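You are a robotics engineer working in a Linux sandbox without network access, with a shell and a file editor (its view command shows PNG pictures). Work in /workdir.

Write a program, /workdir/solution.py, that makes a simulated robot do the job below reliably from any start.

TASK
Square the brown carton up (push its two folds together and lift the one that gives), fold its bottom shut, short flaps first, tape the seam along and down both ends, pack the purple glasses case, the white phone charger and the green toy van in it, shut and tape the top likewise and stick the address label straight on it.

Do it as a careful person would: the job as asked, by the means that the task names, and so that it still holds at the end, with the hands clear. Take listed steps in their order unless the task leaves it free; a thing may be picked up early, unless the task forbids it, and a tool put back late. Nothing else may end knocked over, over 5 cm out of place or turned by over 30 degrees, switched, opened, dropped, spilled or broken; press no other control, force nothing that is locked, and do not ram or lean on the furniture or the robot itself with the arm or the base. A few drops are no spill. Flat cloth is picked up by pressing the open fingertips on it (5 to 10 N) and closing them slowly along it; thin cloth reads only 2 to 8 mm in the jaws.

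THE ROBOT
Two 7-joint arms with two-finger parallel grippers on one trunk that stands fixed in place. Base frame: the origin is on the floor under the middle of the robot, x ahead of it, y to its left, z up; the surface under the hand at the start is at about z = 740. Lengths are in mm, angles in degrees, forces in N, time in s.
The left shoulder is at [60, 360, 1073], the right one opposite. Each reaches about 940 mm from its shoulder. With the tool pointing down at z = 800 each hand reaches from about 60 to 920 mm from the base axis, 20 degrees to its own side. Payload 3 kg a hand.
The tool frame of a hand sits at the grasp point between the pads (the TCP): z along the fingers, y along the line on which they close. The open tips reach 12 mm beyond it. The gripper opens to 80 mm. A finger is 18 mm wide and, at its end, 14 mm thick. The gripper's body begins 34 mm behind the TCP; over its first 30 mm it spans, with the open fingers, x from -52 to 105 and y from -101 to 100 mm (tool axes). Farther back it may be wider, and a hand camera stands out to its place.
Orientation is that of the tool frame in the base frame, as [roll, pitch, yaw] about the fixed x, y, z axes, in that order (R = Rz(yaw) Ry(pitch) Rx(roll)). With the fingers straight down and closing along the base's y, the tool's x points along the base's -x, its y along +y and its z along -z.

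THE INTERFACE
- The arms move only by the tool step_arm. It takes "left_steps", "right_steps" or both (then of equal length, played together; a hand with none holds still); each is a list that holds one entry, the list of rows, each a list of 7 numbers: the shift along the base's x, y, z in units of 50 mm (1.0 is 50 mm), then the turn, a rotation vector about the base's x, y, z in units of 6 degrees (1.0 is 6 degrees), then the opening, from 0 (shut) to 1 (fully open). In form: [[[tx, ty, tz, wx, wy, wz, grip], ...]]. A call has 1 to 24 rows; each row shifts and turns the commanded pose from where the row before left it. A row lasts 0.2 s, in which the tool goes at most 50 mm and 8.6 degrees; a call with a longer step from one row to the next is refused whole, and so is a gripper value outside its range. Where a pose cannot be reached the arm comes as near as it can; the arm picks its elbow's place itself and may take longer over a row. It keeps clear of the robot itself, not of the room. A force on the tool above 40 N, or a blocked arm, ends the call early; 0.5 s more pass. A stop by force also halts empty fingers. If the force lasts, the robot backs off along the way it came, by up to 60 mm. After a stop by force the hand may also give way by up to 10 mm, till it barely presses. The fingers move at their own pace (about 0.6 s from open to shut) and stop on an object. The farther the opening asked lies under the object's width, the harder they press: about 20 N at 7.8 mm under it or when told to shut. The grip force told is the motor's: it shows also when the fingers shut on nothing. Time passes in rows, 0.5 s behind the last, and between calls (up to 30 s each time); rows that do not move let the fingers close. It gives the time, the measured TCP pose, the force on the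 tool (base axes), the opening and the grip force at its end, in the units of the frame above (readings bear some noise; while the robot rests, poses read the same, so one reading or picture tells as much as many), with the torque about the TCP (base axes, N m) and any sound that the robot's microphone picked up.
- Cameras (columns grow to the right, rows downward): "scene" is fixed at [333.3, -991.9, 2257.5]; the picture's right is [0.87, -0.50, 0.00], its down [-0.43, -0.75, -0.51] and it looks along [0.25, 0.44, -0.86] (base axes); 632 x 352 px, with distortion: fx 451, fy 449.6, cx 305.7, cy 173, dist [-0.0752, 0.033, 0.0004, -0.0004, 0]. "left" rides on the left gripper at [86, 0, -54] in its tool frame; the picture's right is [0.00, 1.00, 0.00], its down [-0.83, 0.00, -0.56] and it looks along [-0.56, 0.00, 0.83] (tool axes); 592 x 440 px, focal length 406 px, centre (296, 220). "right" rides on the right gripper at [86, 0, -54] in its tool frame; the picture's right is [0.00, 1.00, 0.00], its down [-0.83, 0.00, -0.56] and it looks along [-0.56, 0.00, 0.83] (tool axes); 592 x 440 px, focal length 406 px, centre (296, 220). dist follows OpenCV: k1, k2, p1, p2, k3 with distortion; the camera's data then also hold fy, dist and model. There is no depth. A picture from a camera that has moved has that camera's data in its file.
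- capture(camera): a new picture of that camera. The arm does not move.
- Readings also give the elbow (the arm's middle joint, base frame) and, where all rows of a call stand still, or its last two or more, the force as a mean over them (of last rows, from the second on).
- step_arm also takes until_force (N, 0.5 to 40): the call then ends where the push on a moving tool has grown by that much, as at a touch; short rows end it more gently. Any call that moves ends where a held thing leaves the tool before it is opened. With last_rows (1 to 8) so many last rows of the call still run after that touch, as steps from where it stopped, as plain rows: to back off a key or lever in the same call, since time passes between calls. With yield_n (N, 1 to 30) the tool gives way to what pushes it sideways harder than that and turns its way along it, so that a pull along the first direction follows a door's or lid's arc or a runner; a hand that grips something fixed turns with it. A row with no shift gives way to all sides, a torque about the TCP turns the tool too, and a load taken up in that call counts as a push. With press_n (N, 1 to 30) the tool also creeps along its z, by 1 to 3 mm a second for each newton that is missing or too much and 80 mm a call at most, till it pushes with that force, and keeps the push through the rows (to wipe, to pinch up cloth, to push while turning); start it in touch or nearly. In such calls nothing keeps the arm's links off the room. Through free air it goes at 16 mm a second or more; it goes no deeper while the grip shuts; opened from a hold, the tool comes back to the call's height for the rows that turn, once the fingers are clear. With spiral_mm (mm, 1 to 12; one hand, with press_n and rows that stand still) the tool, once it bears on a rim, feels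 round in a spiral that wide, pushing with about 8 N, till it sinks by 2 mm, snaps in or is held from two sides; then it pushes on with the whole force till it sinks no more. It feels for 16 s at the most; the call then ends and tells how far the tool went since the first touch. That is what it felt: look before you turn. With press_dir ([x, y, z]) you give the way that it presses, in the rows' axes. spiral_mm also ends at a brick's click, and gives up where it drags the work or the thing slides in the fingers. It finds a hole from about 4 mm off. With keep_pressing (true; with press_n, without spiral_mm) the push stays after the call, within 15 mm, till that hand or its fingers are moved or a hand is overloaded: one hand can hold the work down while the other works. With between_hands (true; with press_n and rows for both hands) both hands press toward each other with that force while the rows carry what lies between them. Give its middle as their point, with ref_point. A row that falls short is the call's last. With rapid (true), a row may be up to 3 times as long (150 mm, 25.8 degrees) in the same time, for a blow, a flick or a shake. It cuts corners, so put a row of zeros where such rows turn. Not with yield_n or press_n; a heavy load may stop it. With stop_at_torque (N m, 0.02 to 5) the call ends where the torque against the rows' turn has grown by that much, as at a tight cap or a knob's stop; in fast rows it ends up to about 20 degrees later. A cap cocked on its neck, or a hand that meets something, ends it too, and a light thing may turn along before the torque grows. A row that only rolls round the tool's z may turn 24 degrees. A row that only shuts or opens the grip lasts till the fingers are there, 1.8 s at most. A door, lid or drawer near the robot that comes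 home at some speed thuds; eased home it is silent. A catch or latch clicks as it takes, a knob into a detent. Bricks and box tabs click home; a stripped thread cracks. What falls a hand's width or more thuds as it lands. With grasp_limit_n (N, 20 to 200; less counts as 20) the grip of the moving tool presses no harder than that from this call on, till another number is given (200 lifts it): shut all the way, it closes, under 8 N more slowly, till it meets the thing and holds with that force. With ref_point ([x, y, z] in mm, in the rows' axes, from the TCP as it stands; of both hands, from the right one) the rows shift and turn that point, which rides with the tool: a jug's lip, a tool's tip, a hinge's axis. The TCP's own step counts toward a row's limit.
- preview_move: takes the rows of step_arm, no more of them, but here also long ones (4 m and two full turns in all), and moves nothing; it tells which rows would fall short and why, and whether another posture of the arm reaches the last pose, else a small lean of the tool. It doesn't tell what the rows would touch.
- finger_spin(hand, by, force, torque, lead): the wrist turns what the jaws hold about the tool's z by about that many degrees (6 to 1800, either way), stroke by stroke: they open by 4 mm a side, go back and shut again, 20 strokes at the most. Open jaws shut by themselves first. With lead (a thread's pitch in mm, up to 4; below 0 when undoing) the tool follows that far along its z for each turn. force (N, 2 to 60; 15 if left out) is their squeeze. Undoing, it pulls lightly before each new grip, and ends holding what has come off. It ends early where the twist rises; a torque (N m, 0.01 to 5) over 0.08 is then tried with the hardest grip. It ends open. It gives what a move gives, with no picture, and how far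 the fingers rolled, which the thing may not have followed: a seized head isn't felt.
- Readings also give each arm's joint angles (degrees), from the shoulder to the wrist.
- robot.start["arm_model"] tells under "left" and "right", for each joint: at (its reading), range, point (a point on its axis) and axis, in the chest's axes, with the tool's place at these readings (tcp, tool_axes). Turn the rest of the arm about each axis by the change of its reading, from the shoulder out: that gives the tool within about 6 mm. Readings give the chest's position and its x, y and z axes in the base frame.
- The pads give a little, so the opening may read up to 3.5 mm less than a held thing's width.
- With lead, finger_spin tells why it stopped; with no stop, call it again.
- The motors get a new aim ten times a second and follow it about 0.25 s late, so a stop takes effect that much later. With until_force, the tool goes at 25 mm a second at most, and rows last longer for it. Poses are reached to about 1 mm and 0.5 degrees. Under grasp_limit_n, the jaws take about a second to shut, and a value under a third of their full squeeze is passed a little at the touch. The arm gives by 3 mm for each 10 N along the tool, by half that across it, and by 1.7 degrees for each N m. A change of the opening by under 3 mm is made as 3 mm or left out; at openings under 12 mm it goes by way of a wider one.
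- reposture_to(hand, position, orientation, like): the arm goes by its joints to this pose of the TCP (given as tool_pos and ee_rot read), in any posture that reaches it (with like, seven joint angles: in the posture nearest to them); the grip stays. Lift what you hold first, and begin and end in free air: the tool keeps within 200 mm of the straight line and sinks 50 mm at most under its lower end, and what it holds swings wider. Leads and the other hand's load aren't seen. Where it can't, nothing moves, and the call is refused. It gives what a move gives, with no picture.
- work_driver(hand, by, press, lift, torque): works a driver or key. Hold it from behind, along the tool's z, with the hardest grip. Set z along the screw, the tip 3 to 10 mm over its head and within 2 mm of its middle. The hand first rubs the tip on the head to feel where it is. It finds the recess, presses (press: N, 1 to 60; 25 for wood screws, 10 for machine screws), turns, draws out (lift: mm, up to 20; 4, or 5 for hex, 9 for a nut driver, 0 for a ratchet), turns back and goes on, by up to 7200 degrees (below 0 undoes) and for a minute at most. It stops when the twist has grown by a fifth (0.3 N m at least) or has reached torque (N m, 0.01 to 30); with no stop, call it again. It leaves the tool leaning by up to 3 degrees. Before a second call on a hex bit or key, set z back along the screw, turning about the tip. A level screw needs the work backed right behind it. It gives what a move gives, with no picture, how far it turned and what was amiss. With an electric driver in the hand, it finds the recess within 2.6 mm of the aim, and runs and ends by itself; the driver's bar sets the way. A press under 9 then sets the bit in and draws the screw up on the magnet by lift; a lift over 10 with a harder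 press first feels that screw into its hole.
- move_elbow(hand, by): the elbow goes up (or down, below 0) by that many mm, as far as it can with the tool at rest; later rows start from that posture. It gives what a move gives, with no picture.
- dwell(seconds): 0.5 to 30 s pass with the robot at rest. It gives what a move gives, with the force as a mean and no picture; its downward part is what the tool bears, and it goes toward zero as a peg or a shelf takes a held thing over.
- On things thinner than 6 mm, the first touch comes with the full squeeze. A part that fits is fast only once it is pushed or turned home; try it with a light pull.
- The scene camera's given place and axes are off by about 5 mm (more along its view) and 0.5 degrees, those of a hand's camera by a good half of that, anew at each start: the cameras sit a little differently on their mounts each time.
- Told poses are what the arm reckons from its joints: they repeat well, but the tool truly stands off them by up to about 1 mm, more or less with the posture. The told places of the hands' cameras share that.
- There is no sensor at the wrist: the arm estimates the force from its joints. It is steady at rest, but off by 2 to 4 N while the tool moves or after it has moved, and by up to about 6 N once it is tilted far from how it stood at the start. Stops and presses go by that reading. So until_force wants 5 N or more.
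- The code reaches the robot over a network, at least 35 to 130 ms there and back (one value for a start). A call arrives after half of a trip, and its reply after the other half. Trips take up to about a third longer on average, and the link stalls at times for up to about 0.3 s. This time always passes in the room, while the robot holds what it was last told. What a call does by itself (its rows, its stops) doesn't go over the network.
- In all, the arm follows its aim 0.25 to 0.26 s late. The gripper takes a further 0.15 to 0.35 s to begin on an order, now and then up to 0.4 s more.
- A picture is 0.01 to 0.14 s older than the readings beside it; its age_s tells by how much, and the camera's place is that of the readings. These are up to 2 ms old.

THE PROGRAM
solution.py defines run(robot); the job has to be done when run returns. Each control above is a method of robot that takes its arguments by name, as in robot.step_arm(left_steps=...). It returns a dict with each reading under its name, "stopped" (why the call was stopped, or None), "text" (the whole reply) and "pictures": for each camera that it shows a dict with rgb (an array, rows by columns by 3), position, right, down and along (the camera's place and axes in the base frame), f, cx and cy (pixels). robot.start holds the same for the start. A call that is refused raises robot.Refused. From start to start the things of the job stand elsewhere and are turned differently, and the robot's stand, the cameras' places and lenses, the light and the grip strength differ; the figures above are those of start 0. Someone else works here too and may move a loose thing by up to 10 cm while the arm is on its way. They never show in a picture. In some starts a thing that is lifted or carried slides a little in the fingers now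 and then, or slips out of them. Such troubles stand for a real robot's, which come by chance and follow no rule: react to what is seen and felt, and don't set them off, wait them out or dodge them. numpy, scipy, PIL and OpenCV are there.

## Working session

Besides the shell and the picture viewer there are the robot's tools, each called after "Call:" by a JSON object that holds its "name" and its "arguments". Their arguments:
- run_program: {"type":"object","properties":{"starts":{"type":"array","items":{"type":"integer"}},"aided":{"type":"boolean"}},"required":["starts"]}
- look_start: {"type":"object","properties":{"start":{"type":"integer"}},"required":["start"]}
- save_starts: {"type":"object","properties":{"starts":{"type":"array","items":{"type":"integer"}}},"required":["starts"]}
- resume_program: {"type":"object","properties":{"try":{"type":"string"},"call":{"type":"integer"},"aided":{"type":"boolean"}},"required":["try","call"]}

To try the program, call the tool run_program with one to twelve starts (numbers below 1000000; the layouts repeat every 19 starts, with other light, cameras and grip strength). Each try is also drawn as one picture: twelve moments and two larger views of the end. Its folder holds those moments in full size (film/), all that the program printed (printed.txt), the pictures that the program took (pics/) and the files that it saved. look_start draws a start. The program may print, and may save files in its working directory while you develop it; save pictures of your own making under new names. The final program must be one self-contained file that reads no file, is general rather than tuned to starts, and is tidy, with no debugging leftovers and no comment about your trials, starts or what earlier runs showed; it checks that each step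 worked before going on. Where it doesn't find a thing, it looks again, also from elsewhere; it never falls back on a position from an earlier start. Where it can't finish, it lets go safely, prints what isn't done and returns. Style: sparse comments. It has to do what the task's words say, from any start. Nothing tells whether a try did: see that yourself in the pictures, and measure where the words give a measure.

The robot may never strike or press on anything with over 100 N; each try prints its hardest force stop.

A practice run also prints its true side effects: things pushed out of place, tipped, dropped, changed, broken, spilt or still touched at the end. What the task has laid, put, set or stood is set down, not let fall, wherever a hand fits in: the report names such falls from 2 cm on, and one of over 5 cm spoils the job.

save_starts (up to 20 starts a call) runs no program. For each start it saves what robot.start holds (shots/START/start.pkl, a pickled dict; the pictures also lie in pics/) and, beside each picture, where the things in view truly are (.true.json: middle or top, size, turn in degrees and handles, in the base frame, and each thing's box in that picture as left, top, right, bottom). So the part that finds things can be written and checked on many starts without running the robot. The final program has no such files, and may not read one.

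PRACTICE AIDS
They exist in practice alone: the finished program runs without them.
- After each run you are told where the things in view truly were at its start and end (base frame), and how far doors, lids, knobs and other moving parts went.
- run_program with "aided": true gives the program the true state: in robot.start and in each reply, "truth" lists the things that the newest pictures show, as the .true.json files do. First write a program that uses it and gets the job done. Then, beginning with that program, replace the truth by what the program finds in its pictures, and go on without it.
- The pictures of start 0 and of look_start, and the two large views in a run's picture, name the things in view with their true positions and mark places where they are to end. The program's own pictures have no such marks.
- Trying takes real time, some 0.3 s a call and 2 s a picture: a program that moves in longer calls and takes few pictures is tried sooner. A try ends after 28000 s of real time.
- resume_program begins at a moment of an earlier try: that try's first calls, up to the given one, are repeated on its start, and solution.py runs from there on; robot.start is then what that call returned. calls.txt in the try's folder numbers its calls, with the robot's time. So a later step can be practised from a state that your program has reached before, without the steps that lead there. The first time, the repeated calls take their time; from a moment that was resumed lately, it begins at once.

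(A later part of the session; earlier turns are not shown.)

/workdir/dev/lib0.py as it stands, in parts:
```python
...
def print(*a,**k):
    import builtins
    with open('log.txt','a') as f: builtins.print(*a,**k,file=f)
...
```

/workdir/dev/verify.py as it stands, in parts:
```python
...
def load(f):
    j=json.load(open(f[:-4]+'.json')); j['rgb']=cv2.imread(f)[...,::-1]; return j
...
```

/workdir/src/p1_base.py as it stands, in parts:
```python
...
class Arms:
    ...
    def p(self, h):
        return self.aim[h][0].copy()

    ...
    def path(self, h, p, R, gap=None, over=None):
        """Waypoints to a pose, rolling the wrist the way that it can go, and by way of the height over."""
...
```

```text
truly, at the start (base frame, mm): brown carton middle [687.0, -119.0, 742.0], turned -85.0 degrees; purple glasses case middle [726.0, 109.0, 758.0], turned -27.0 degrees; brown carton inside top [642.0, -123.0, 828.0], turned -85.0 degrees; white phone charger middle [753.0, 244.0, 754.0], turned -110.0 degrees; green toy van middle [836.0, 256.0, 759.0], turned 99.0 degrees; address label middle [952.0, 202.0, 815.0], turned -100.0 degrees; brown carton front bottom flap middle [593.0, -127.0, 742.0], turned to 0.0 degrees (shut 90.0, open 0.0); brown carton left bottom flap middle [594.0, -91.0, 749.0], turned to 0.0 degrees (shut 90.0, open 0.0); brown carton back bottom flap middle [607.0, -296.0, 752.0], turned to 0.0 degrees (shut 90.0, open 0.0); brown carton right bottom flap middle [614.0, -331.0, 745.0], turned to -0.0 degrees (shut 90.0, open 0.0); brown carton left wall middle [684.0, -84.0, 749.0], turned to 2.0 degrees (shut 90.0, open 0.0); brown carton back wall middle [701.0, -288.0, 752.0], turned to 178.0 degrees (shut 90.0, open 0.0); brown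 carton right wall middle [704.0, -323.0, 745.0], turned to 2.0 degrees (shut 90.0, open 0.0); brown carton left top flap middle [773.0, -76.0, 749.0], turned to 0.0 degrees (shut 90.0, open 0.0); brown carton front top flap middle [780.0, -111.0, 742.0], turned to 0.0 degrees (shut 90.0, open 0.0); brown carton back top flap middle [794.0, -280.0, 752.0], turned to 0.0 degrees (shut 90.0, open 0.0)
truly, at the end (base frame, mm): brown carton middle [659.0, -216.0, 792.0], turned 173.0 degrees; address label middle [657.0, -169.0, 845.0], turned -97.0 degrees; brown carton back top flap middle [668.0, -86.0, 843.0], turned to 90.2 degrees (shut 90.0, open 0.0); brown carton right top flap middle [588.0, -119.0, 839.0], turned to 89.9 degrees (shut 90.0, open 0.0); brown carton front top flap middle [664.0, -173.0, 843.0], turned to 90.2 degrees (shut 90.0, open 0.0); brown carton back wall middle [673.0, -43.0, 792.0], turned to 92.0 degrees (shut 90.0, open 0.0); brown carton left top flap middle [744.0, -140.0, 839.0], turned to 89.9 degrees (shut 90.0, open 0.0); brown carton right wall middle [545.0, -115.0, 792.0], turned to 88.0 degrees (shut 90.0, open 0.0); brown carton left wall middle [787.0, -143.0, 792.0], turned to 88.0 degrees (shut 90.0, open 0.0)
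truly, parts that move: brown carton front bottom flap turns from 90 (shut) to 0 (open) degrees: 0 at the start, -0.9 to 90.3 on the way, 90 at the end; brown carton left bottom flap turns from 90 (shut) to 0 (open) degrees: 0 at the start, -58.2 to 162.4 on the way, 89.7 at the end; brown carton back bottom flap turns from 90 (shut) to 0 (open) degrees: 0 at the start, -11.9 to 90.3 on the way, 90 at the end; brown carton right bottom flap turns from 90 (shut) to 0 (open) degrees: -0 at the start, -31.2 to 164.3 on the way, 89.7 at the end; brown carton left wall turns from 90 (shut) to 0 (open) degrees: 2 at the start, 2 to 134.5 on the way, 88 at the end; brown carton back wall turns from 90 (shut) to 0 (open) degrees: 178 at the start, 45.5 to 178 on the way, 92 at the end; brown carton right wall turns from 90 (shut) to 0 (open) degrees: 2 at the start, 2 to 134.5 on the way, 88 at the end; brown carton left top flap turns from 90 (shut) to 0 (open) degrees: 0 at the start, -1.5 to 126.3 on the way, 89.9 at the end
The carton is packed, taped and labelled.

start 1022: the program ran to its end; ended at 822 s after 391 calls; force stops 1, the hardest at 40 N; side effects: none; picture: runs/059_start1022/film.png
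truly, at the start (base frame, mm): purple glasses case middle [675.0, -45.0, 758.0], turned 2.0 degrees; brown carton inside top [690.0, -235.0, 828.0], turned -90.0 degrees; white phone charger middle [695.0, 33.0, 754.0], turned 5.0 degrees; green toy van middle [696.0, 146.0, 759.0], turned 132.0 degrees; address label middle [875.0, 5.0, 815.0], turned -90.0 degrees; brown carton back bottom flap middle [641.0, -405.0, 752.0], turned to 0.0 degrees (shut 90.0, open 0.0); brown carton front bottom flap middle [641.0, -235.0, 742.0], turned to 0.0 degrees (shut 90.0, open 0.0); brown carton left bottom flap middle [645.0, -200.0, 749.0], turned to 0.0 degrees (shut 90.0, open 0.0); brown carton right bottom flap middle [645.0, -440.0, 745.0], turned to -0.0 degrees (shut 90.0, open 0.0); brown carton back wall middle [735.0, -405.0, 752.0], turned to 178.0 degrees (shut 90.0, open 0.0); brown carton left wall middle [735.0, -200.0, 749.0], turned to 2.0 degrees (shut 90.0, open 0.0); label feeder middle [901.0, 5.0, 777.0], turned -90.0 degrees; brown carton back top flap middle [829.0, -405.0, 752.0], turned to 0.0 degrees (shut 90.0, open 0.0); brown carton left top flap middle [825.0, -200.0, 749.0], turned to 0.0 degrees (shut 90.0, open 0.0); brown carton front top flap middle [829.0, -235.0, 742.0], turned to 0.0 degrees (shut 90.0, open 0.0)
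truly, at the end (base frame, mm): brown carton middle [653.0, -238.0, 792.0], turned -180.0 degrees; address label middle [641.0, -196.0, 845.0], turned -90.0 degrees; brown carton back top flap middle [646.0, -108.0, 843.0], turned to 90.2 degrees (shut 90.0, open 0.0); brown carton right top flap middle [570.0, -150.0, 839.0], turned to 89.9 degrees (shut 90.0, open 0.0); brown carton front top flap middle [652.0, -195.0, 843.0], turned to 90.2 degrees (shut 90.0, open 0.0); brown carton left top flap middle [728.0, -152.0, 839.0], turned to 89.9 degrees (shut 90.0, open 0.0); brown carton back wall middle [645.0, -64.0, 792.0], turned to 92.3 degrees (shut 90.0, open 0.0); brown carton right wall middle [527.0, -152.0, 792.0], turned to 87.7 degrees (shut 90.0, open 0.0); brown carton left wall middle [771.0, -151.0, 792.0], turned to 87.7 degrees (shut 90.0, open 0.0); label feeder middle [902.0, 5.0, 777.0], turned -90.0 degrees
truly, parts that move: brown carton back bottom flap turns from 90 (shut) to 0 (open) degrees: 0 at the start, -28 to 90.3 on the way, 90 at the end; brown carton front bottom flap turns from 90 (shut) to 0 (open) degrees: 0 at the start, -0.4 to 90.3 on the way, 90 at the end; brown carton left bottom flap turns from 90 (shut) to 0 (open) degrees: 0 at the start, -58 to 159.5 on the way, 89.7 at the end; brown carton right bottom flap turns from 90 (shut) to 0 (open) degrees: -0 at the start, -31.4 to 166.5 on the way, 89.7 at the end; brown carton back wall turns from 90 (shut) to 0 (open) degrees: 178 at the start, 45.4 to 178 on the way, 92.3 at the end; brown carton left wall turns from 90 (shut) to 0 (open) degrees: 2 at the start, 2 to 134.6 on the way, 87.7 at the end; brown carton back top flap turns from 90 (shut) to 0 (open) degrees: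 0 at the start, -60 to 90.3 on the way, 90.2 at the end; brown carton left top flap turns from 90 (shut) to 0 (open) degrees: 0 at the start, -1.5 to 121.3 on the way, 89.9 at the end
The carton is packed, taped and labelled.

start 1023: the program ran to its end; ended at 799 s after 364 calls; force stops 0; side effects: none; picture: runs/059_start1023/film.png
truly, at the start (base frame, mm): brown carton middle [693.0, -227.0, 742.0], turned -64.0 degrees; purple glasses case middle [657.0, -10.0, 758.0], turned -11.0 degrees; brown carton inside top [653.0, -246.0, 828.0], turned -64.0 degrees; white phone charger middle [638.0, 228.0, 754.0], turned 46.0 degrees; green toy van middle [722.0, 131.0, 759.0], turned 4.0 degrees; address label middle [843.0, 53.0, 815.0], turned -120.0 degrees; brown carton left bottom flap middle [597.0, -235.0, 749.0], turned to 0.0 degrees (shut 90.0, open 0.0); brown carton front bottom flap middle [609.0, -268.0, 742.0], turned to 0.0 degrees (shut 90.0, open 0.0); brown carton left wall middle [677.0, -195.0, 749.0], turned to 2.0 degrees (shut 90.0, open 0.0); label feeder middle [866.0, 40.0, 777.0], turned -120.0 degrees; brown carton back bottom flap middle [684.0, -421.0, 752.0], turned to 0.0 degrees (shut 90.0, open 0.0)
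truly, at the end (base frame, mm): brown carton middle [651.0, -216.0, 792.0], turned -179.0 degrees; address label middle [639.0, -173.0, 845.0], turned -89.0 degrees; brown carton back top flap middle [645.0, -86.0, 843.0], turned to 90.2 degrees (shut 90.0, open 0.0); brown carton right top flap middle [569.0, -129.0, 839.0], turned to 89.9 degrees (shut 90.0, open 0.0); brown carton front top flap middle [650.0, -173.0, 843.0], turned to 90.2 degrees (shut 90.0, open 0.0); brown carton left top flap middle [726.0, -130.0, 839.0], turned to 89.9 degrees (shut 90.0, open 0.0); brown carton back wall middle [645.0, -43.0, 792.0], turned to 91.5 degrees (shut 90.0, open 0.0); brown carton right wall middle [526.0, -130.0, 792.0], turned to 88.5 degrees (shut 90.0, open 0.0); brown carton left wall middle [770.0, -128.0, 792.0], turned to 88.5 degrees (shut 90.0, open 0.0); label feeder middle [866.0, 40.0, 777.0], turned -120.0 degrees
truly, parts that move: brown carton left bottom flap turns from 90 (shut) to 0 (open) degrees: 0 at the start, -58 to 162.8 on the way, 89.7 at the end; brown carton front bottom flap turns from 90 (shut) to 0 (open) degrees: 0 at the start, -0.2 to 90.3 on the way, 90 at the end; brown carton left wall turns from 90 (shut) to 0 (open) degrees: 2 at the start, 2 to 134.1 on the way, 88.5 at the end; brown carton back bottom flap turns from 90 (shut) to 0 (open) degrees: 0 at the start, -12.9 to 90.3 on the way, 90 at the end; brown carton left top flap turns from 90 (shut) to 0 (open) degrees: 0 at the start, -1.6 to 124.3 on the way, 89.9 at the end; brown carton front top flap turns from 90 (shut) to 0 (open) degrees: 0 at the start, -44.8 to 90.3 on the way, 90.2 at the end; brown carton back top flap turns from 90 (shut) to 0 (open)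 degrees: 0 at the start, -60.5 to 90.3 on the way, 90.2 at the end; brown carton back wall turns from 90 (shut) to 0 (open) degrees: 178 at the start, 45.9 to 178 on the way, 91.5 at the end
The carton is packed, taped and labelled.
```

```bash
cd /workdir && python3 dev/verify.py '059_*' && python3 - <<'E'
import cv2,numpy as np
m=cv2.imread('/workdir/pics/m.png'); h=m.shape[0]//2
m=m[:,np.r_[0:164+480, m.shape[1]-160:m.shape[1]]]
cv2.imwrite('/workdir/pics/m059.png',np.hstack([m[:h],m[h:]]))
E
for s in 1018 1022; do echo $s; python3 - $s <<'E'
import glob,json,os,sys,numpy as np
d=f'runs/059_start{sys.argv[1]}'
print(' | '.join(os.path.basename(f)[:5]+' %d,%d,%d'%tuple(json.load(open(f[:-4]+'.json'))['position']) for f in sorted(glob.glob(d+'/pics/*.png'))))
E
grep -n repost runs/059_start$s/calls.txt; done; for d in runs/057_* runs/059_*; do echo -n "${d: -4}:$(grep -c repost $d/calls.txt) "; done
```

```text
059_start1012 bn0.25 bf0.28 tn0.23 tf0.26
059_start1013 bn0.23 bf0.28 tn0.22 tf0.26
059_start1014 bn0.23 bf0.27 tn0.22 tf0.37
059_start1015 bn0.23 bf0.29 tn0.23 tf0.25
059_start1016 bn0.22 bf0.32 tn0.25 tf0.28
059_start1017 bn0.24 bf0.28 tn0.24 tf0.29
059_start1018 tn0.22 tf0.21
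059_start1019 bn0.23 bf0.32 tn0.23 tf0.31
059_start1020 bn0.22 bf0.26 tn0.23 tf0.25
059_start1021 bn0.23 bf0.30 tn0.28 tf0.39
059_start1022 bn0.20 bf0.31 tn0.22 tf0.28
059_start1023 bn0.22 bf0.30 tn0.24 tf0.26
1018
000_l 475,174,1114 | 000_r 521,-261,1125 | 000_s 400,-777,1429 | 002_l 449,111,1228 | 003_r 449,-430,1228 | 006_l 701,175,985 | 019_l 588,142,977 | 032_l 612,82,980 | 046_r 486,-214,1122 | 054_l 687,99,969 | 055_r 578,-528,970 | 064_r 441,-214,1122 | 072_l 656,144,969 | 073_r 656,-492,970 | 084_l 659,142,968 | 085_r 650,-487,969 | 099_l 614,160,1307 | 100_r 614,-421,1308 | 126_l 616,102,1250 | 143_l 616,102,1223 | 144_r 618,-362,1225 | 146_l 617,99,1225 | 147_r 619,-365,1226 | 154_r 687,-541,1000 | 159_r 696,-538,828 | 164_r 804,-197,1139 | 196_r 452,-431,1223 | 199_r 363,-508,1173 | 201_r 650,-795,1172 | 203_r 600,-504,1001 | 212_r 687,-540,1000 | 215_l 413,-71,1068 | 216_r 886,-197,1070 | 218_l 619,97,1226 | 219_r 621,-366,1226 | 221_l 621,96,1224 | 222_r 622,-367,1225 | 236_l 617,100,1223 | 237_r 618,-362,1226 | 242_l 620,98,1224 | 243_r 622,-365,1225 | 245_l 629,350,982 | 253_r 621,-496,1225 | 266_r 620,-494,1225 | 268_l 650,-196,1094 | 270_l 580,206,977 | 285_r 619,-493,1225 | 287_l 649,-196,1094 | 289_l 578,206,976 | 291_l 595,218,977 | 299_r 619,-493,1225 | 312_r 620,-494,1224 | 314_l 649,-196,1095 | 316_l 738,197,986 | 323_r 620,-493,1224 | 333_r 621,-493,1224 | 335_l 649,-196,1095 | 338_l 621,98,1222 | 339_r 620,-364,1225 | 359_l 615,99,1166 | 373_l 616,100,1140 | 374_r 617,-361,1142 | 376_l 618,100,1142 | 377_r 619,-361,1143 | 384_r 685,-539,1001 | 389_r 695,-536,828 | 393_r 805,-189,1056 | 423_r 686,-538,1000 | 426_l 413,-71,985 | 427_r 885,-186,986 | 429_l 618,100,1143 | 430_r 619,-359,1143 | 432_l 688,114,1007 | 439_l 768,194,1031 | 441_r 618,-409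,1144 | 460_l 607,57,1143 | 461_r 607,-402,1144
75:75 157.3 s reposture_to
156:156 349.7 s reposture_to
159:159 356.5 s reposture_to
237:237 509.8 s reposture_to
240:240 515.0 s reposture_to
1022
000_l 534,183,1048 | 000_r 448,-306,1123 | 000_s 546,-729,1614 | 002_l 450,109,1229 | 003_r 449,-429,1228 | 006_l 699,63,978 | 008_l 597,-45,969 | 022_l 694,60,978 | 036_r 537,-317,1122 | 044_l 684,21,970 | 045_r 682,-615,970 | 056_l 693,17,971 | 057_r 681,-609,970 | 071_l 612,139,1308 | 072_r 612,-442,1308 | 075_l 646,142,1309 | 076_r 646,-440,1308 | 103_l 618,80,1251 | 122_l 618,81,1225 | 123_r 618,-384,1226 | 125_l 621,78,1226 | 126_r 621,-385,1226 | 134_r 621,-681,999 | 139_r 631,-683,828 | 144_r 806,-216,1138 | 176_r 621,-684,1000 | 180_l 415,-93,1070 | 181_r 886,-215,1070 | 183_l 621,77,1228 | 184_r 620,-385,1227 | 186_l 628,77,1226 | 187_r 626,-386,1225 | 201_l 618,79,1226 | 202_r 617,-383,1225 | 207_l 621,78,1226 | 208_r 620,-384,1225 | 210_l 825,198,984 | 218_r 618,-515,1225 | 232_r 618,-514,1224 | 234_l 646,-219,1097 | 237_l 579,212,979 | 244_r 617,-514,1224 | 263_r 617,-513,1224 | 265_l 665,-217,1096 | 273_r 633,-514,1224 | 275_l 668,-219,1096 | 277_l 678,174,987 | 290_l 675,173,987 | 293_l 841,186,988 | 301_r 636,-515,1224 | 311_r 638,-515,1224 | 314_l 669,-219,1096 | 317_l 639,76,1223 | 318_r 638,-385,1224 | 337_l 618,78,1168 | 354_l 618,78,1142 | 355_r 618,-383,1142 | 357_l 619,79,1142 | 358_r 618,-382,1144 | 364_r 620,-684,1000 | 370_r 631,-682,829 | 374_r 806,-213,1055 | 404_r 620,-683,1001 | 407_l 414,-92,986 | 408_r 885,-211,986 | 410_l 620,79,1143 | 411_r 619,-382,1144 | 413_l 684,7,1008 | 419_l 751,93,1032 | 421_r 623,-431,1144 | 440_l 610,38,1144 | 441_r 610,-424,1144
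53:53 114.4 s reposture_to
217:217 461.4 s reposture_to
220:220 469.8 s reposture_to
243:243 514.5 s reposture_to
246:246 521.8 s reposture_to
1000:1 1001:1 1002:1 1003:1 1004:3 1005:3 1006:1 1007:1 1008:1 1009:1 1010:0 1011:1 1012:1 1013:1 1014:1 1015:1 1016:1 1017:1 1018:5 1019:3 1020:1 1021:1 1022:5 1023:1 
```

View /workdir/pics/m059.png

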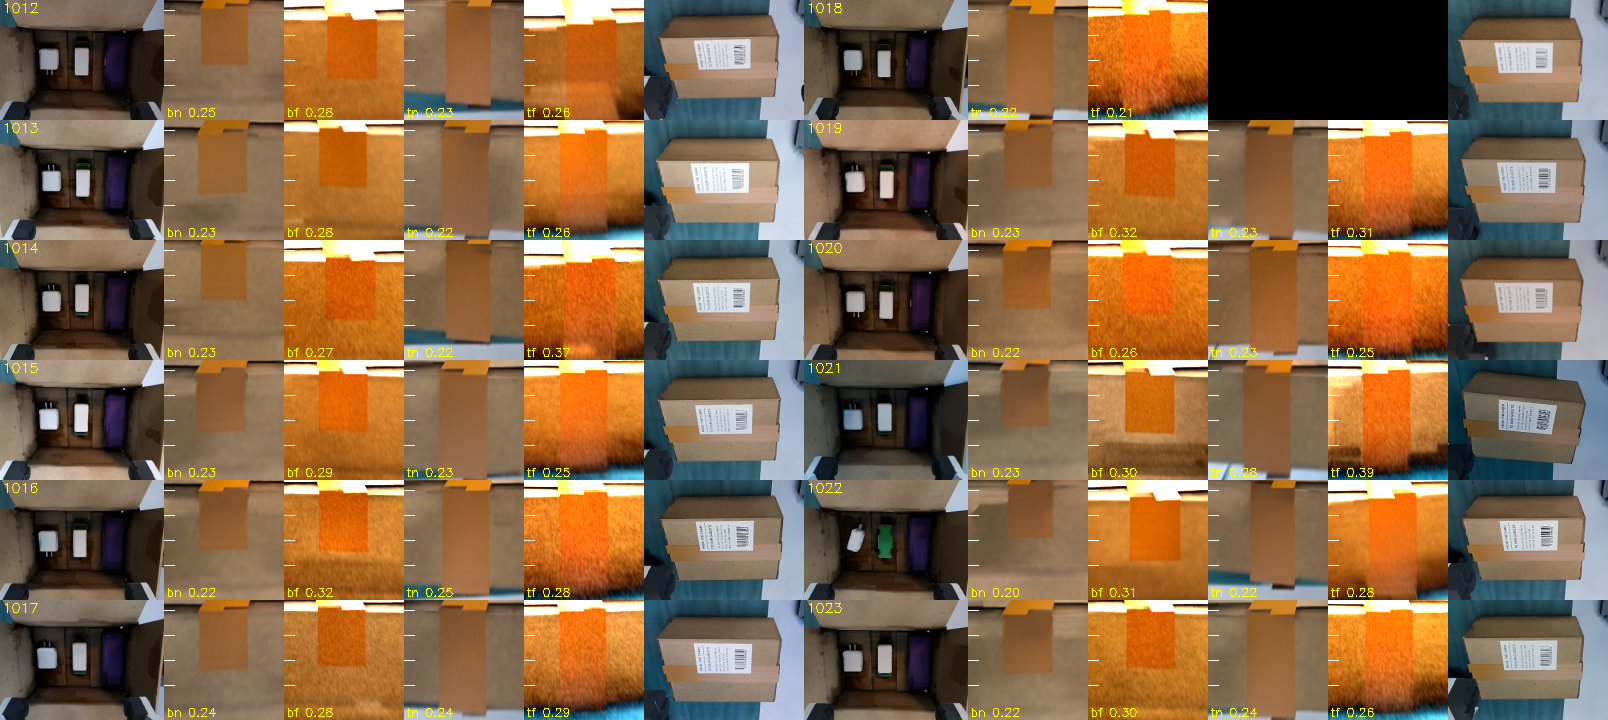

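```bash
cd /workdir && python3 - <<'E'
import cv2,numpy as np,glob
L=[('1022',n) for n in (6,8,22,210,237,244,263,265,275,277,290,293,301,311,314)]+[('1018',n) for n in (164,196,199,215,216,270,287,289,335)]
T=[]
for s,n in L:
    f=glob.glob(f'runs/059_start{s}/pics/{n:03d}_*.png')[0]
    im=cv2.resize(cv2.imread(f),(296,220),interpolation=cv2.INTER_AREA)
    im=np.uint8(np.clip(im/im.mean()*115,0,255)); cv2.putText(im,f'{s} {n}',(3,14),0,.5,(0,255,255),2); T.append(im)
cv2.imwrite('pics/m.png',np.vstack([np.hstack(T[i:i+6]) for i in range(0,24,6)]))
E
sed -n 190,280p runs/059_start1022/calls.txt | awk '{printf "%s:%s:%s  ", $1,$2,substr($4,1,4)} END{print ""}'
```

```text
190:403.5:step  191:408.2:step  192:409.1:step  193:411.5:step  194:412.6:step  195:412.6:capt  196:414.7:step  197:414.7:capt  198:418.2:step  199:418.2:capt  200:419.8:step  201:422.7:step  202:424.9:step  203:426.2:step  204:427.5:step  205:428.7:step  206:428.7:capt  207:431.5:step  208:440.5:step  209:441.2:step  210:442.7:step  211:444.9:step  212:446.8:step  213:448.8:step  214:455.9:step  215:458.0:step  216:458.8:step  217:461.4:repo  218:464.3:step  219:466.7:step  220:469.8:repo  221:472.9:step  222:476.2:step  223:476.3:capt  224:478.3:step  225:478.4:capt  226:482.1:step  227:484.0:step  228:488.8:step  229:490.2:step  230:492.6:step  231:493.7:step  232:493.7:capt  233:495.8:step  234:495.8:capt  235:500.9:step  236:501.0:capt  237:502.5:step  238:505.4:step  239:507.6:step  240:509.1:step  241:511.2:step  242:512.0:step  243:514.5:repo  244:516.9:step  245:519.0:step  246:521.8:repo  247:524.5:step  248:524.6:capt  249:530.1:step  250:531.4:step  251:531.4:capt  252:532.6:step  253:535.5:step  254:537.7:step  255:539.0:step  256:540.3:step  257:543.7:step  258:543.7:capt  259:549.1:step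  260:553.5:step  261:561.8:step  262:562.6:step  263:563.9:step  264:566.2:step  265:567.6:step  266:570.1:step  267:571.3:step  268:571.3:capt  269:573.3:step  270:573.4:capt  271:578.9:step  272:579.8:step  273:579.8:capt  274:579.9:capt  275:583.8:step  276:586.7:step  277:589.3:step  278:591.0:step  279:594.2:step  280:597.9:step  
```

View /workdir/pics/m.png

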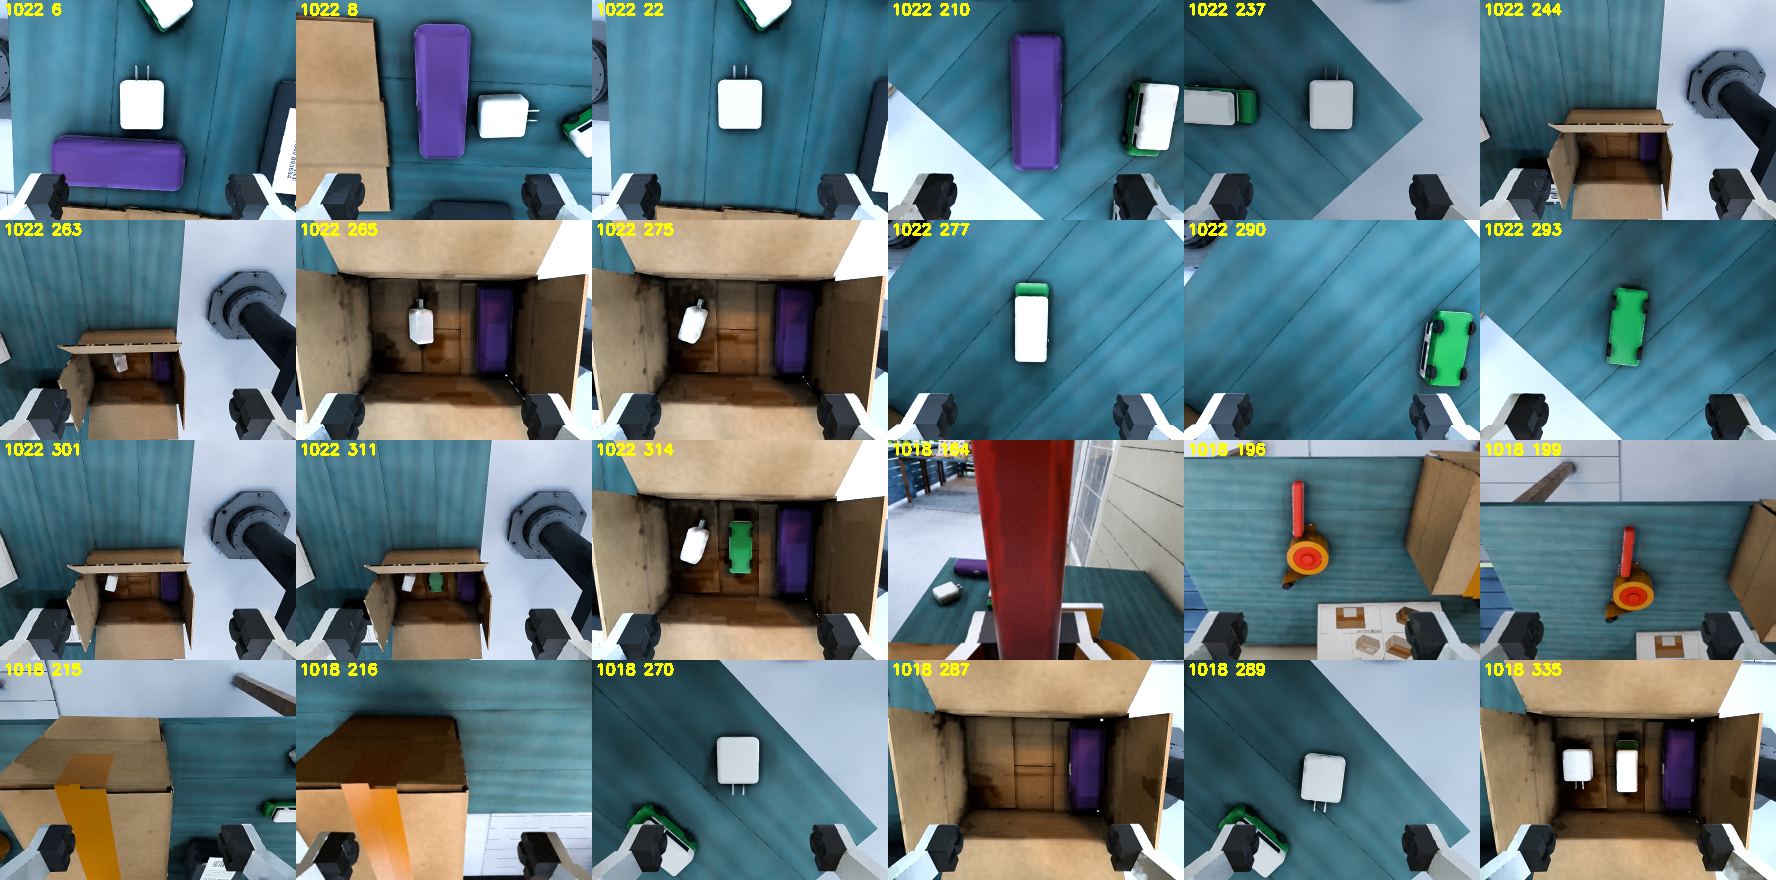

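```bash
cd /workdir && cat > dev/peek.py <<'E'
def run(robot):
    print(robot.start['text'])
    t = robot.start.get('truth') or []
    for x in (t['things'] if isinstance(t, dict) else t):
        if 'carton' not in x['name']: print(x['name'], x.get('centre'), x.get('yaw'), x.get('tilt'))
    for c in ('left', 'right', 'scene'):
        t = robot.capture(camera=c).get('truth') or []
        print(c, [(x['name'], x.get('centre'), x.get('yaw'), x.get('tilt')) for x in (t['things'] if isinstance(t, dict) else t) if 'flap' not in x['name']])
E
cp dev/peek.py solution.py; sed -n 196,222p runs/059_start1016/calls.txt | awk '{printf "%s:%s:%s  ", $1,$2,substr($4,1,4)} END{print ""}'; dev/lg '058_*' pack_charger | cut -c1-150
```

```text
196:427.5:step  197:429.6:step  198:431.6:step  199:436.4:step  200:437.3:step  201:440.5:step  202:441.6:step  203:441.7:capt  204:444.5:step  205:444.6:capt  206:447.5:step  207:447.6:capt  208:449.1:step  209:452.1:step  210:454.2:step  211:455.6:step  212:457.0:step  213:458.1:step  214:458.2:capt  215:460.2:step  216:468.6:step  217:469.4:step  218:470.8:step  219:472.9:step  220:474.4:step  221:476.8:step  222:477.9:step  
# 058_start1004
== pack_charger
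190 t410 look_from:137 L 659,208,896 F0,1,1 g79.8/0 |btf-44 ftf-44 @650,-131,843 tf0 
   see charger 0.95 [643.1 223.3 136.6] true ([638.0, 228.0, 754.0], 46.0, 0) 0.0s
192 t411 pick:251 L 660,207,820 F-2,0,1 g67.6/0 |btf-44 ftf-44 @650,-131,746 bl-89 
193 t414 take:214 L 643,223,764 F0,1,2 g67.6/0 |btf-44 ftf-44 @650,-131,746 bl-89 
194 t416 take:216 L 643,223,765 F0,0,1 g0.0/22 |btf-44 ftf-44 @650,-131,746 bl-89 
195 t419 release:236 L 664,203,834 F-1,2,0 g67.6/0 |btf-44 ftf-44 @650,-131,746 bl-89 
196 t422 look_from:137 L 660,207,896 F0,-1,-1 g79.4/0 |btf-44 ftf-44 @650,-131,843 tf0 
   see charger 0.94 [699.2 217.  133.8] true ([695.0, 221.0, 754.0], 43.0, 0) 0.0s
198 t427 look_from:137 L 682,231,984 F0,-1,-1 g79.4/0 |btf-44 ftf-44 @650,-131,843 tf0 
199 t429 look_from:137 L 684,233,896 F0,0,-1 g79.4/0 |btf-44 ftf-44 @650,-131,746 bl-89 
   see charger 0.95 [699.7 216.6 133.5] true ([695.0, 221.0, 754.0], 43.0, 0) 0.0s
201 t431 pick:251 L 684,233,820 F0,1,-1 g67.6/0 |btf-44 ftf-44 @650,-131,746 bl-89 
202 t434 take:214 L 700,216,764 F0,1,1 g67.6/0 |btf-44 ftf-44 @650,-131,746 bl-89 
203 t436 take:216 L 700,216,764 F0,1,1 g46.0/28 |btf-44 ftf-44 @650,-131,746 bl-89 
204 t437 take:220 L 685,232,815 F-1,-1,-3 g46.0/28 |btf-44 ftf-44 @650,-131,746 bl-89 
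205 t439 set_in:848 L 685,232,984 F-2,0,-2 g46.0/28 |btf-44 ftf-44 @650,-131,843 tf0 
206 t440 look_from:137 R 620,-412,1164 F1,0,-1 g80.2/0 |btf-44 ftf-44 @650,-131,843 tf0 
   see carton 0.96 [ 649.5 -132.     0.1  -51.8  -35.8   -2.2    1.4] true |btf-44 ftf-44 @650,-131,843 tf0 0.1s
208 t446 set_in:850 L 664,9,984 F0,1,-1 g46.0/28 |btf-44 ftf-44 @650,-131,746 bl-89 
209 t449 set_in:850 L 650,-140,984 F-1,1,0 g46.0/28 |btf-44 ftf-44 @650,-131,742 bf0 
210 t458 set_in:854 L 667,-140,778 F-1,-1,-1 g46.0/28 |btf-44 ftf-44 @650,-131,742 bf0 
211 t459 lower:205 L 667,-140,778 F-1,-1,-1 g46.0/28 |btf-44 ftf-44 @650,-131,742 bf0 
212 t460 lower:206 L 668,-140,772 F-1,0,-1 g46.0/28 |btf-44 ftf-44 @651,-131,742 bf0 TOUCH
213 t462 release:236 L 667,-132,792 F0,0,-1 g68.0/0 |btf-44 ftf-44 @651,-131,742 bf0 
214 t464 push_aside:866 L 626,-138,815 F0,0,1 g0.0/18 |btf-44 ftf-44 @651,-131,742 bf0 
215 t467 push_aside:867 L 626,-139,779 F0,0,2 g0.0/18 |btf-44 ftf-44 @651,-131,742 bf0 
216 t471 push_aside:868 L 647,-139,791 F0,0,-3 g60.0/0 |btf-44 ftf-44 @647,-131,742 bf0 
217 t473 look_in:875 L 646,-139,835 F-1,0,-1 g80.2/0 |btf-44 ftf-44 @647,-131,742 bf0 
218 t475 look_in:877 L 647,81,1015 F1,0,0 g80.2/0 |btf-44 ftf-44 @647,-131,843 tf0 
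219 t476 look_from:137 R 620,-412,1165 F1,0,-1 g80.2/0 |btf-44 ftf-44 @647,-131,843 tf0 
   see carton 0.92 [ 648.  -131.7    0.1  -48.3  -35.6   -1.6    0.5] true |btf-44 ftf-44 @647,-131,843 tf0 0.1s
221 t478 look_from:137 L 645,-138,1015 F-1,1,0 g80.2/0 |btf-44 ftf-44 @647,-131,742 bf0 
   look_in True [ 729.1 -138.5   90.6] x81 true [728.0, -133.0, 761.0]
== done pack_charger call 222 real 18:18:30 site [ 648. -130.    0.] edge 534
```

Call:
{"name": "resume_program", "arguments": {"try": "059_start1022", "call": 214, "aided": true}}

```text
start 1022: the program ran to its end; ended at 456 s after 3 calls; force stops 1, the hardest at 40 N; side effects: lost charger is still touched; picture: runs/060_start1022/film.png
truly, at the start (base frame, mm): purple glasses case middle [675.0, -45.0, 758.0], turned 2.0 degrees; brown carton inside top [690.0, -235.0, 828.0], turned -90.0 degrees; white phone charger middle [695.0, 33.0, 754.0], turned 5.0 degrees; green toy van middle [696.0, 146.0, 759.0], turned 132.0 degrees; address label middle [875.0, 5.0, 815.0], turned -90.0 degrees; brown carton back bottom flap middle [641.0, -405.0, 752.0], turned to 0.0 degrees (shut 90.0, open 0.0); brown carton front bottom flap middle [641.0, -235.0, 742.0], turned to 0.0 degrees (shut 90.0, open 0.0); brown carton left bottom flap middle [645.0, -200.0, 749.0], turned to 0.0 degrees (shut 90.0, open 0.0); brown carton right bottom flap middle [645.0, -440.0, 745.0], turned to -0.0 degrees (shut 90.0, open 0.0); brown carton back wall middle [735.0, -405.0, 752.0], turned to 178.0 degrees (shut 90.0, open 0.0); brown carton left wall middle [735.0, -200.0, 749.0], turned to 2.0 degrees (shut 90.0, open 0.0); label feeder middle [901.0, 5.0, 777.0], turned -90.0 degrees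; brown carton back top flap middle [829.0, -405.0, 752.0], turned to 0.0 degrees (shut 90.0, open 0.0); brown carton left top flap middle [825.0, -200.0, 749.0], turned to 0.0 degrees (shut 90.0, open 0.0); brown carton front top flap middle [829.0, -235.0, 742.0], turned to 0.0 degrees (shut 90.0, open 0.0)
truly, at the end (base frame, mm): brown carton middle [671.0, -242.0, 792.0], turned -179.0 degrees; purple glasses case middle [577.0, -162.0, 765.0], turned -86.0 degrees; brown carton inside top [668.0, -155.0, 748.0], turned -179.0 degrees; white phone charger middle [692.0, -172.0, 770.0], turned -176.0 degrees; address label middle [875.0, 5.0, 815.0], turned -90.0 degrees; brown carton front bottom flap middle [670.0, -198.0, 742.0], turned to 90.0 degrees (shut 90.0, open 0.0); brown carton right bottom flap middle [586.0, -155.0, 745.0], turned to 89.8 degrees (shut 90.0, open 0.0); brown carton back bottom flap middle [661.0, -111.0, 742.0], turned to 90.1 degrees (shut 90.0, open 0.0); brown carton back wall middle [660.0, -68.0, 792.0], turned to 92.3 degrees (shut 90.0, open 0.0); brown carton right wall middle [543.0, -158.0, 792.0], turned to 87.7 degrees (shut 90.0, open 0.0); brown carton left bottom flap middle [744.0, -154.0, 745.0], turned to 89.8 degrees (shut 90.0, open 0.0); brown carton right top flap middle [542.0, -158.0, 882.0], turned to -1.4 degrees (shut 90.0, open 0.0); brown carton front top flap middle [671.0, -272.0, 874.0], turned to -44.9 degrees (shut 90.0, open 0.0); brown carton left wall middle [787.0, -151.0, 792.0], turned to 87.7 degrees (shut 90.0, open 0.0); brown carton back top flap middle [659.0, -38.0, 874.0], turned to -44.2 degrees (shut 90.0, open 0.0); brown carton left top flap middle [788.0, -151.0, 882.0], turned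 to -1.4 degrees (shut 90.0, open 0.0)
truly, parts that move: brown carton back bottom flap turns from 90 (shut) to 0 (open) degrees: 0 at the start, -28 to 90.3 on the way, 90.1 at the end; brown carton front bottom flap turns from 90 (shut) to 0 (open) degrees: 0 at the start, -0.4 to 90.3 on the way, 90 at the end; brown carton left bottom flap turns from 90 (shut) to 0 (open) degrees: 0 at the start, -58 to 159.5 on the way, 89.8 at the end; brown carton right bottom flap turns from 90 (shut) to 0 (open) degrees: -0 at the start, -31.4 to 166.5 on the way, 89.8 at the end; brown carton back wall turns from 90 (shut) to 0 (open) degrees: 178 at the start, 45.4 to 178 on the way, 92.3 at the end; brown carton left wall turns from 90 (shut) to 0 (open) degrees: 2 at the start, 2 to 134.6 on the way, 87.7 at the end; brown carton back top flap turns from 90 (shut) to 0 (open) degrees: 0 at the start, -44.4 to 4 on the way, -44.2 at the end; brown carton left top flap turns from 90 (shut) to 0 (open) degrees: 0 at the start, -1.7 to 0 on the way, -1.4 at the end
int angles: [36.5, 57.1, 4.4, 74.0, 25.3, 37.1, 111.4]
left_elbow: [305.0, 170.0, 1175.1]
right_tool_pos: [617.8, -434.1, 1164.3]
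right_ee_rot: [179.8, -4.9, -89.9]
right_ft_force: [-0.1, 1.1, 0.2]
right_wrist_torque: [-0.15, 0.01, 0.27]
right_finger_gap: 80.0
right_grasp_force: 0.1
right_joint angles: [-42.0, -0.3, 35.9, 105.2, -4.8, 74.8, -95.0]
right_elbow: [141.0, -367.9, 1389.0]
left joints allow a turn about the tool's z of: [360.0, -10.0]
chest position: [-0.0, -0.0, 1072.9]
chest axes: [[1.0, 0.0, 0.0001], [0.0, 1.0, -0.0001], [-0.0001, 0.0001, 1.0]]
stops so far: 1, the hardest at 40 N
stopped in row 9 (left hand): the force on the tool passed its limit at 40 N (the readings are from after the stop); the commanded pose is now the measured one
purple glasses case [577.0, -162.0, 765.0] -86.0 0
white phone charger [696.0, -172.0, 770.0] -176.0 56
green toy van [696.0, 146.0, 759.0] 132.0 0
address label [875.0, 5.0, 815.0] -90.0 0
label feeder [901.0, 5.0, 777.0] -90.0 0
left [('brown carton', [670.0, -242.0, 792.0], -179.0, 90), ('purple glasses case', [577.0, -162.0, 765.0], -86.0, 0), ('brown carton inside', None, -179.0, None), ('white phone charger', [695.0, -172.0, 770.0], -176.0, 54), ('green toy van', [696.0, 146.0, 759.0], 132.0, 0), ('address label', [875.0, 5.0, 815.0], -90.0, 0), ('brown carton back wall', [659.0, -68.0, 792.0], None, None), ('brown carton right wall', [543.0, -158.0, 792.0], None, None), ('brown carton left wall', [787.0, -152.0, 792.0], None, None)]
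right [('brown carton', [670.0, -242.0, 792.0], -179.0, 90), ('purple glasses case', [577.0, -162.0, 765.0], -86.0, 0), ('brown carton inside', None, -179.0, None), ('white phone charger', [692.0, -172.0, 770.0], -176.0, 47), ('green toy van', [696.0, 146.0, 759.0], 132.0, 0), ('address label', [875.0, 5.0, 815.0], -90.0, 0), ('brown carton back wall', [659.0, -68.0, 792.0], None, None), ('brown carton right wall', [543.0, -158.0, 792.0], None, None), ('brown carton left wall', [787.0, -152.0, 792.0], None, None)]
scene [('brown carton', [671.0, -242.0, 792.0], -179.0, 90), ('purple glasses case', [577.0, -162.0, 765.0], -86.0, 0), ('brown carton inside', None, -179.0, None), ('white phone charger', [692.0, -172.0, 770.0], -176.0, 45), ('address label', [875.0, 5.0, 815.0], -90.0, 0), ('brown carton back wall', [660.0, -68.0, 792.0], None, None), ('brown carton right wall', [543.0, -158.0, 792.0], None, None), ('brown carton left wall', [787.0, -151.0, 792.0], None, None)]
```

Call:
{"name": "resume_program", "arguments": {"try": "057_start1004", "call": 328, "aided": true}}

```text
start 1004: the program ran to its end; ended at 680 s after 3 calls; force stops 0; side effects: post carton back top is still touched; post gun is still touched; picture: runs/061_start1004/film.png
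truly, at the start (base frame, mm): brown carton middle [693.0, -227.0, 742.0], turned -64.0 degrees; purple glasses case middle [657.0, -10.0, 758.0], turned -11.0 degrees; brown carton inside top [653.0, -246.0, 828.0], turned -64.0 degrees; white phone charger middle [638.0, 228.0, 754.0], turned 46.0 degrees; green toy van middle [722.0, 131.0, 759.0], turned 5.0 degrees; address label middle [843.0, 54.0, 815.0], turned -120.0 degrees; brown carton left bottom flap middle [597.0, -235.0, 749.0], turned to 0.0 degrees (shut 90.0, open 0.0); brown carton front bottom flap middle [609.0, -268.0, 742.0], turned to 0.0 degrees (shut 90.0, open 0.0); brown carton back bottom flap middle [684.0, -420.0, 752.0], turned to 0.0 degrees (shut 90.0, open 0.0); brown carton left wall middle [677.0, -195.0, 749.0], turned to 2.0 degrees (shut 90.0, open 0.0); brown carton right bottom flap middle [703.0, -450.0, 745.0], turned to -0.0 degrees (shut 90.0, open 0.0); brown carton back wall middle [768.0, -379.0, 752.0], turned to 178.0 degrees (shut 90.0, open 0.0); label feeder middle [866.0, 41.0, 777.0], turned -120.0 degrees; brown carton left top flap middle [758.0, -155.0, 749.0], turned to 0.0 degrees (shut 90.0, open 0.0); brown carton front top flap middle [777.0, -185.0, 742.0], turned to 0.0 degrees (shut 90.0, open 0.0)
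truly, at the end (base frame, mm): brown carton middle [645.0, -215.0, 792.0], turned -180.0 degrees; address label middle [843.0, 54.0, 815.0], turned -120.0 degrees; brown carton back top flap middle [643.0, -85.0, 843.0], turned to 90.3 degrees (shut 90.0, open 0.0); brown carton back wall middle [643.0, -41.0, 792.0], turned to 90.8 degrees (shut 90.0, open 0.0); red tape gun middle [474.0, -131.0, 961.0], turned 0.0 degrees; brown carton front top flap middle [645.0, -172.0, 843.0], turned to 90.2 degrees (shut 90.0, open 0.0); brown carton right wall middle [522.0, -128.0, 792.0], turned to 89.2 degrees (shut 90.0, open 0.0); label feeder middle [866.0, 41.0, 777.0], turned -120.0 degrees
truly, parts that move: brown carton left bottom flap turns from 90 (shut) to 0 (open) degrees: 0 at the start, -58.1 to 162.4 on the way, 89.7 at the end; brown carton front bottom flap turns from 90 (shut) to 0 (open) degrees: 0 at the start, -1.2 to 90.3 on the way, 90 at the end; brown carton back bottom flap turns from 90 (shut) to 0 (open) degrees: 0 at the start, -13.4 to 90.4 on the way, 90 at the end; brown carton left wall turns from 90 (shut) to 0 (open) degrees: 2 at the start, 2 to 134.5 on the way, 89.2 at the end; brown carton right bottom flap turns from 90 (shut) to 0 (open) degrees: -0 at the start, -30.9 to 162.7 on the way, 89.7 at the end; brown carton back wall turns from 90 (shut) to 0 (open) degrees: 178 at the start, 45.5 to 178 on the way, 90.8 at the end; brown carton left top flap turns from 90 (shut) to 0 (open) degrees: 0 at the start, -1.5 to 123.6 on the way, 90 at the end; brown carton front top flap turns from 90 (shut) to 0 (open) degrees: 0 at the start, -44.4 to 90.3 on the way, 90.2 at the end
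clock: 679.8
left_tool_pos: [652.9, -65.7, 859.4]
left_ee_rot: [179.9, 45.5, 90.9]
left_ft_force: [-2.0, -0.4, 15.7]
left_wrist_torque: [0.02, -0.1, 0.17]
left_finger_gap: 79.8
left_grasp_force: 0.2
left_joint angles: [-8.6, 54.6, 47.2, 100.1, 17.4, 19.7, -87.0]
left_elbow: [356.1, 343.0, 1210.0]
right_tool_pos: [424.6, -131.3, 964.3]
right_ee_rot: [86.2, -37.4, -172.9]
right_ft_force: [2.0, 3.2, 1.2]
right_wrist_torque: [0.41, -1.26, -0.06]
right_finger_gap: 26.6
right_grasp_force: 28.6
right_joint angles: [-60.6, 24.1, 62.9, 149.0, 79.2, 74.5, -30.6]
right_elbow: [204.0, -466.0, 1346.0]
right joints allow a turn about the tool's z of: [140.0, -180.0]
chest position: [-0.4, 0.1, 1072.9]
chest axes: [[1.0, 0.0, 0.0005], [0.0, 1.0, -0.0001], [-0.0005, 0.0001, 1.0]]
heard: rip
purple glasses case [553.0, -134.0, 765.0] -88.0 0
white phone charger [724.0, -140.0, 761.0] -179.0 0
green toy van [639.0, -134.0, 762.0] 91.0 0
address label [843.0, 54.0, 815.0] -120.0 0
red tape gun [474.0, -131.0, 961.0] 0.0 90
left [('brown carton', [645.0, -215.0, 792.0], -180.0, 90), ('purple glasses case', [553.0, -134.0, 765.0], -88.0, 0), ('brown carton inside', None, -180.0, None), ('white phone charger', [724.0, -140.0, 761.0], -179.0, 0), ('green toy van', [639.0, -134.0, 762.0], 91.0, 0), ('address label', [843.0, 54.0, 815.0], -120.0, 0), ('brown carton back wall', [643.0, -41.0, 792.0], None, None), ('red tape gun', [474.0, -131.0, 961.0], 0.0, 90), ('brown carton left wall', [766.0, -128.0, 792.0], None, None)]
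right [('purple glasses case', [553.0, -134.0, 765.0], -88.0, 0), ('brown carton inside', None, -180.0, None), ('white phone charger', [724.0, -140.0, 761.0], -179.0, 0), ('green toy van', [639.0, -134.0, 762.0], 91.0, 0), ('address label', [843.0, 54.0, 815.0], -120.0, 0), ('brown carton back wall', [643.0, -41.0, 792.0], None, None), ('red tape gun', [474.0, -131.0, 961.0], 0.0, 90), ('brown carton left wall', [766.0, -128.0, 792.0], None, None), ('label feeder', [866.0, 41.0, 777.0], -120.0, 0)]
scene [('brown carton', [645.0, -215.0, 792.0], -180.0, 90), ('address label', [843.0, 54.0, 815.0], -120.0, 0), ('brown carton back wall', [643.0, -41.0, 792.0], None, None), ('red tape gun', [474.0, -131.0, 961.0], 0.0, 90), ('brown carton right wall', [522.0, -128.0, 792.0], None, None), ('label feeder', [866.0, 41.0, 777.0], -120.0, 0)]
```

```bash
cd /workdir && cp dev/final_057.py solution.py && md5sum solution.py && ls runs | tail -3
```

```text
9b6ccb9351856f0aeffec3e312c49c78  solution.py
059_start1023
060_start1022
061_start1004
```

```bash
cd /workdir && python3 - <<'E'
import glob,json,os,numpy as np
for d in sorted(glob.glob('runs/057_*')+glob.glob('runs/059_*')):
    seq=[]
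    for f in sorted(glob.glob(d+'/pics/*.png'))[3:]:
        j=json.load(open(f[:-4]+'.json')); p,a=np.array(j['position']),np.array(j['along']); h=os.path.basename(f)[4]; n=os.path.basename(f)[:3]
        if h=='l' and 965<p[2]<1000 and a[2]<-.96: t='item'
        elif h=='l' and abs(p[2]-1097)<8 and a[2]<-.96: t='IN'
        elif h=='r' and p[2]<850: t='grip'
        elif h=='r' and a[2]>-.55 and a[1]>.8: t='far'
        elif h=='r' and abs(p[2]-1173)<4 : t='SPOT'
        elif h=='l' and p[0]<480 and a[0]>.5 and p[1]<0: t='tails'
        else: continue
        seq.append(t+(n if t in('item','SPOT') else ''))
    rep=[l.split()[1] for l in open(d+'/calls.txt') if 'repost' in l]
    print(d[-4:],' '.join(seq),'| repost',rep)
E
```

```text
1000 item006 item019 grip far tails item205 IN item231 IN item256 IN grip far tails | repost ['106.7']
1001 grip far tails item220 IN item247 IN item271 IN grip far tails | repost ['139.3']
1002 grip far tails item212 IN item240 IN item266 IN grip far tails | repost ['89.4']
1003 item006 item019 grip far tails item208 IN item233 IN item258 IN grip far tails | repost ['114.9']
1004 grip far tails item211 IN item238 IN item263 item275 IN grip far SPOT399 SPOT401 grip far tails | repost ['115.0', '710.6', '717.6']
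1005 item011 grip far tails item212 IN item240 IN item266 item279 item284 item286 IN grip far tails | repost ['118.5', '501.2', '508.4']
1006 item027 grip far tails item240 IN item266 IN item291 IN grip far tails | repost ['133.5']
1007 grip far tails item211 IN item238 IN item265 IN grip far tails | repost ['123.4']
1008 item006 item019 grip far tails item227 item232 item236 item238 item250 IN item276 IN item301 IN grip far tails | repost ['125.9']
1009 item019 grip far tails item205 IN item231 IN item256 IN grip far tails | repost ['110.3']
1010 item006 item012 item027 grip far tails item212 IN item239 IN item266 item279 IN grip far tails | repost []
1011 item006 grip far tails item206 IN item232 item234 item241 item245 item259 IN item284 IN grip far tails | repost ['76.9']
1012 item006 grip far tails item206 IN item232 IN item258 IN grip far tails | repost ['105.3']
1013 grip far tails item194 IN item220 IN item246 item266 IN grip far tails | repost ['86.7']
1014 item006 grip far tails item205 IN item231 IN item259 item273 IN grip far tails | repost ['100.1']
1015 item006 item019 grip far tails item217 IN item243 IN item268 IN grip far tails | repost ['130.8']
1016 grip far tails item192 IN item220 IN item246 IN grip far tails | repost ['88.5']
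1017 item006 item020 item033 grip far tails item226 IN item251 IN item276 IN grip far tails | repost ['144.9']
1018 item006 item019 item032 grip far SPOT199 SPOT201 tails item245 IN item270 IN item289 item291 IN item316 IN grip far tails | repost ['157.3', '349.7', '356.5', '509.8', '515.0']
1019 item006 item019 grip far tails item204 IN item229 IN item254 item267 item269 IN grip far tails | repost ['109.8', '474.8', '481.6']
1020 grip far tails item220 IN item246 IN item271 IN grip far tails | repost ['133.6']
1021 grip far tails item206 IN item233 IN item260 IN grip far tails | repost ['79.8']
1022 item006 item022 grip far tails item210 IN item237 IN IN item277 item290 item293 IN grip far tails | repost ['114.4', '461.4', '469.8', '514.5', '521.8']
1023 grip far tails item203 IN item229 IN item254 item267 IN grip far tails | repost ['105.2']
```

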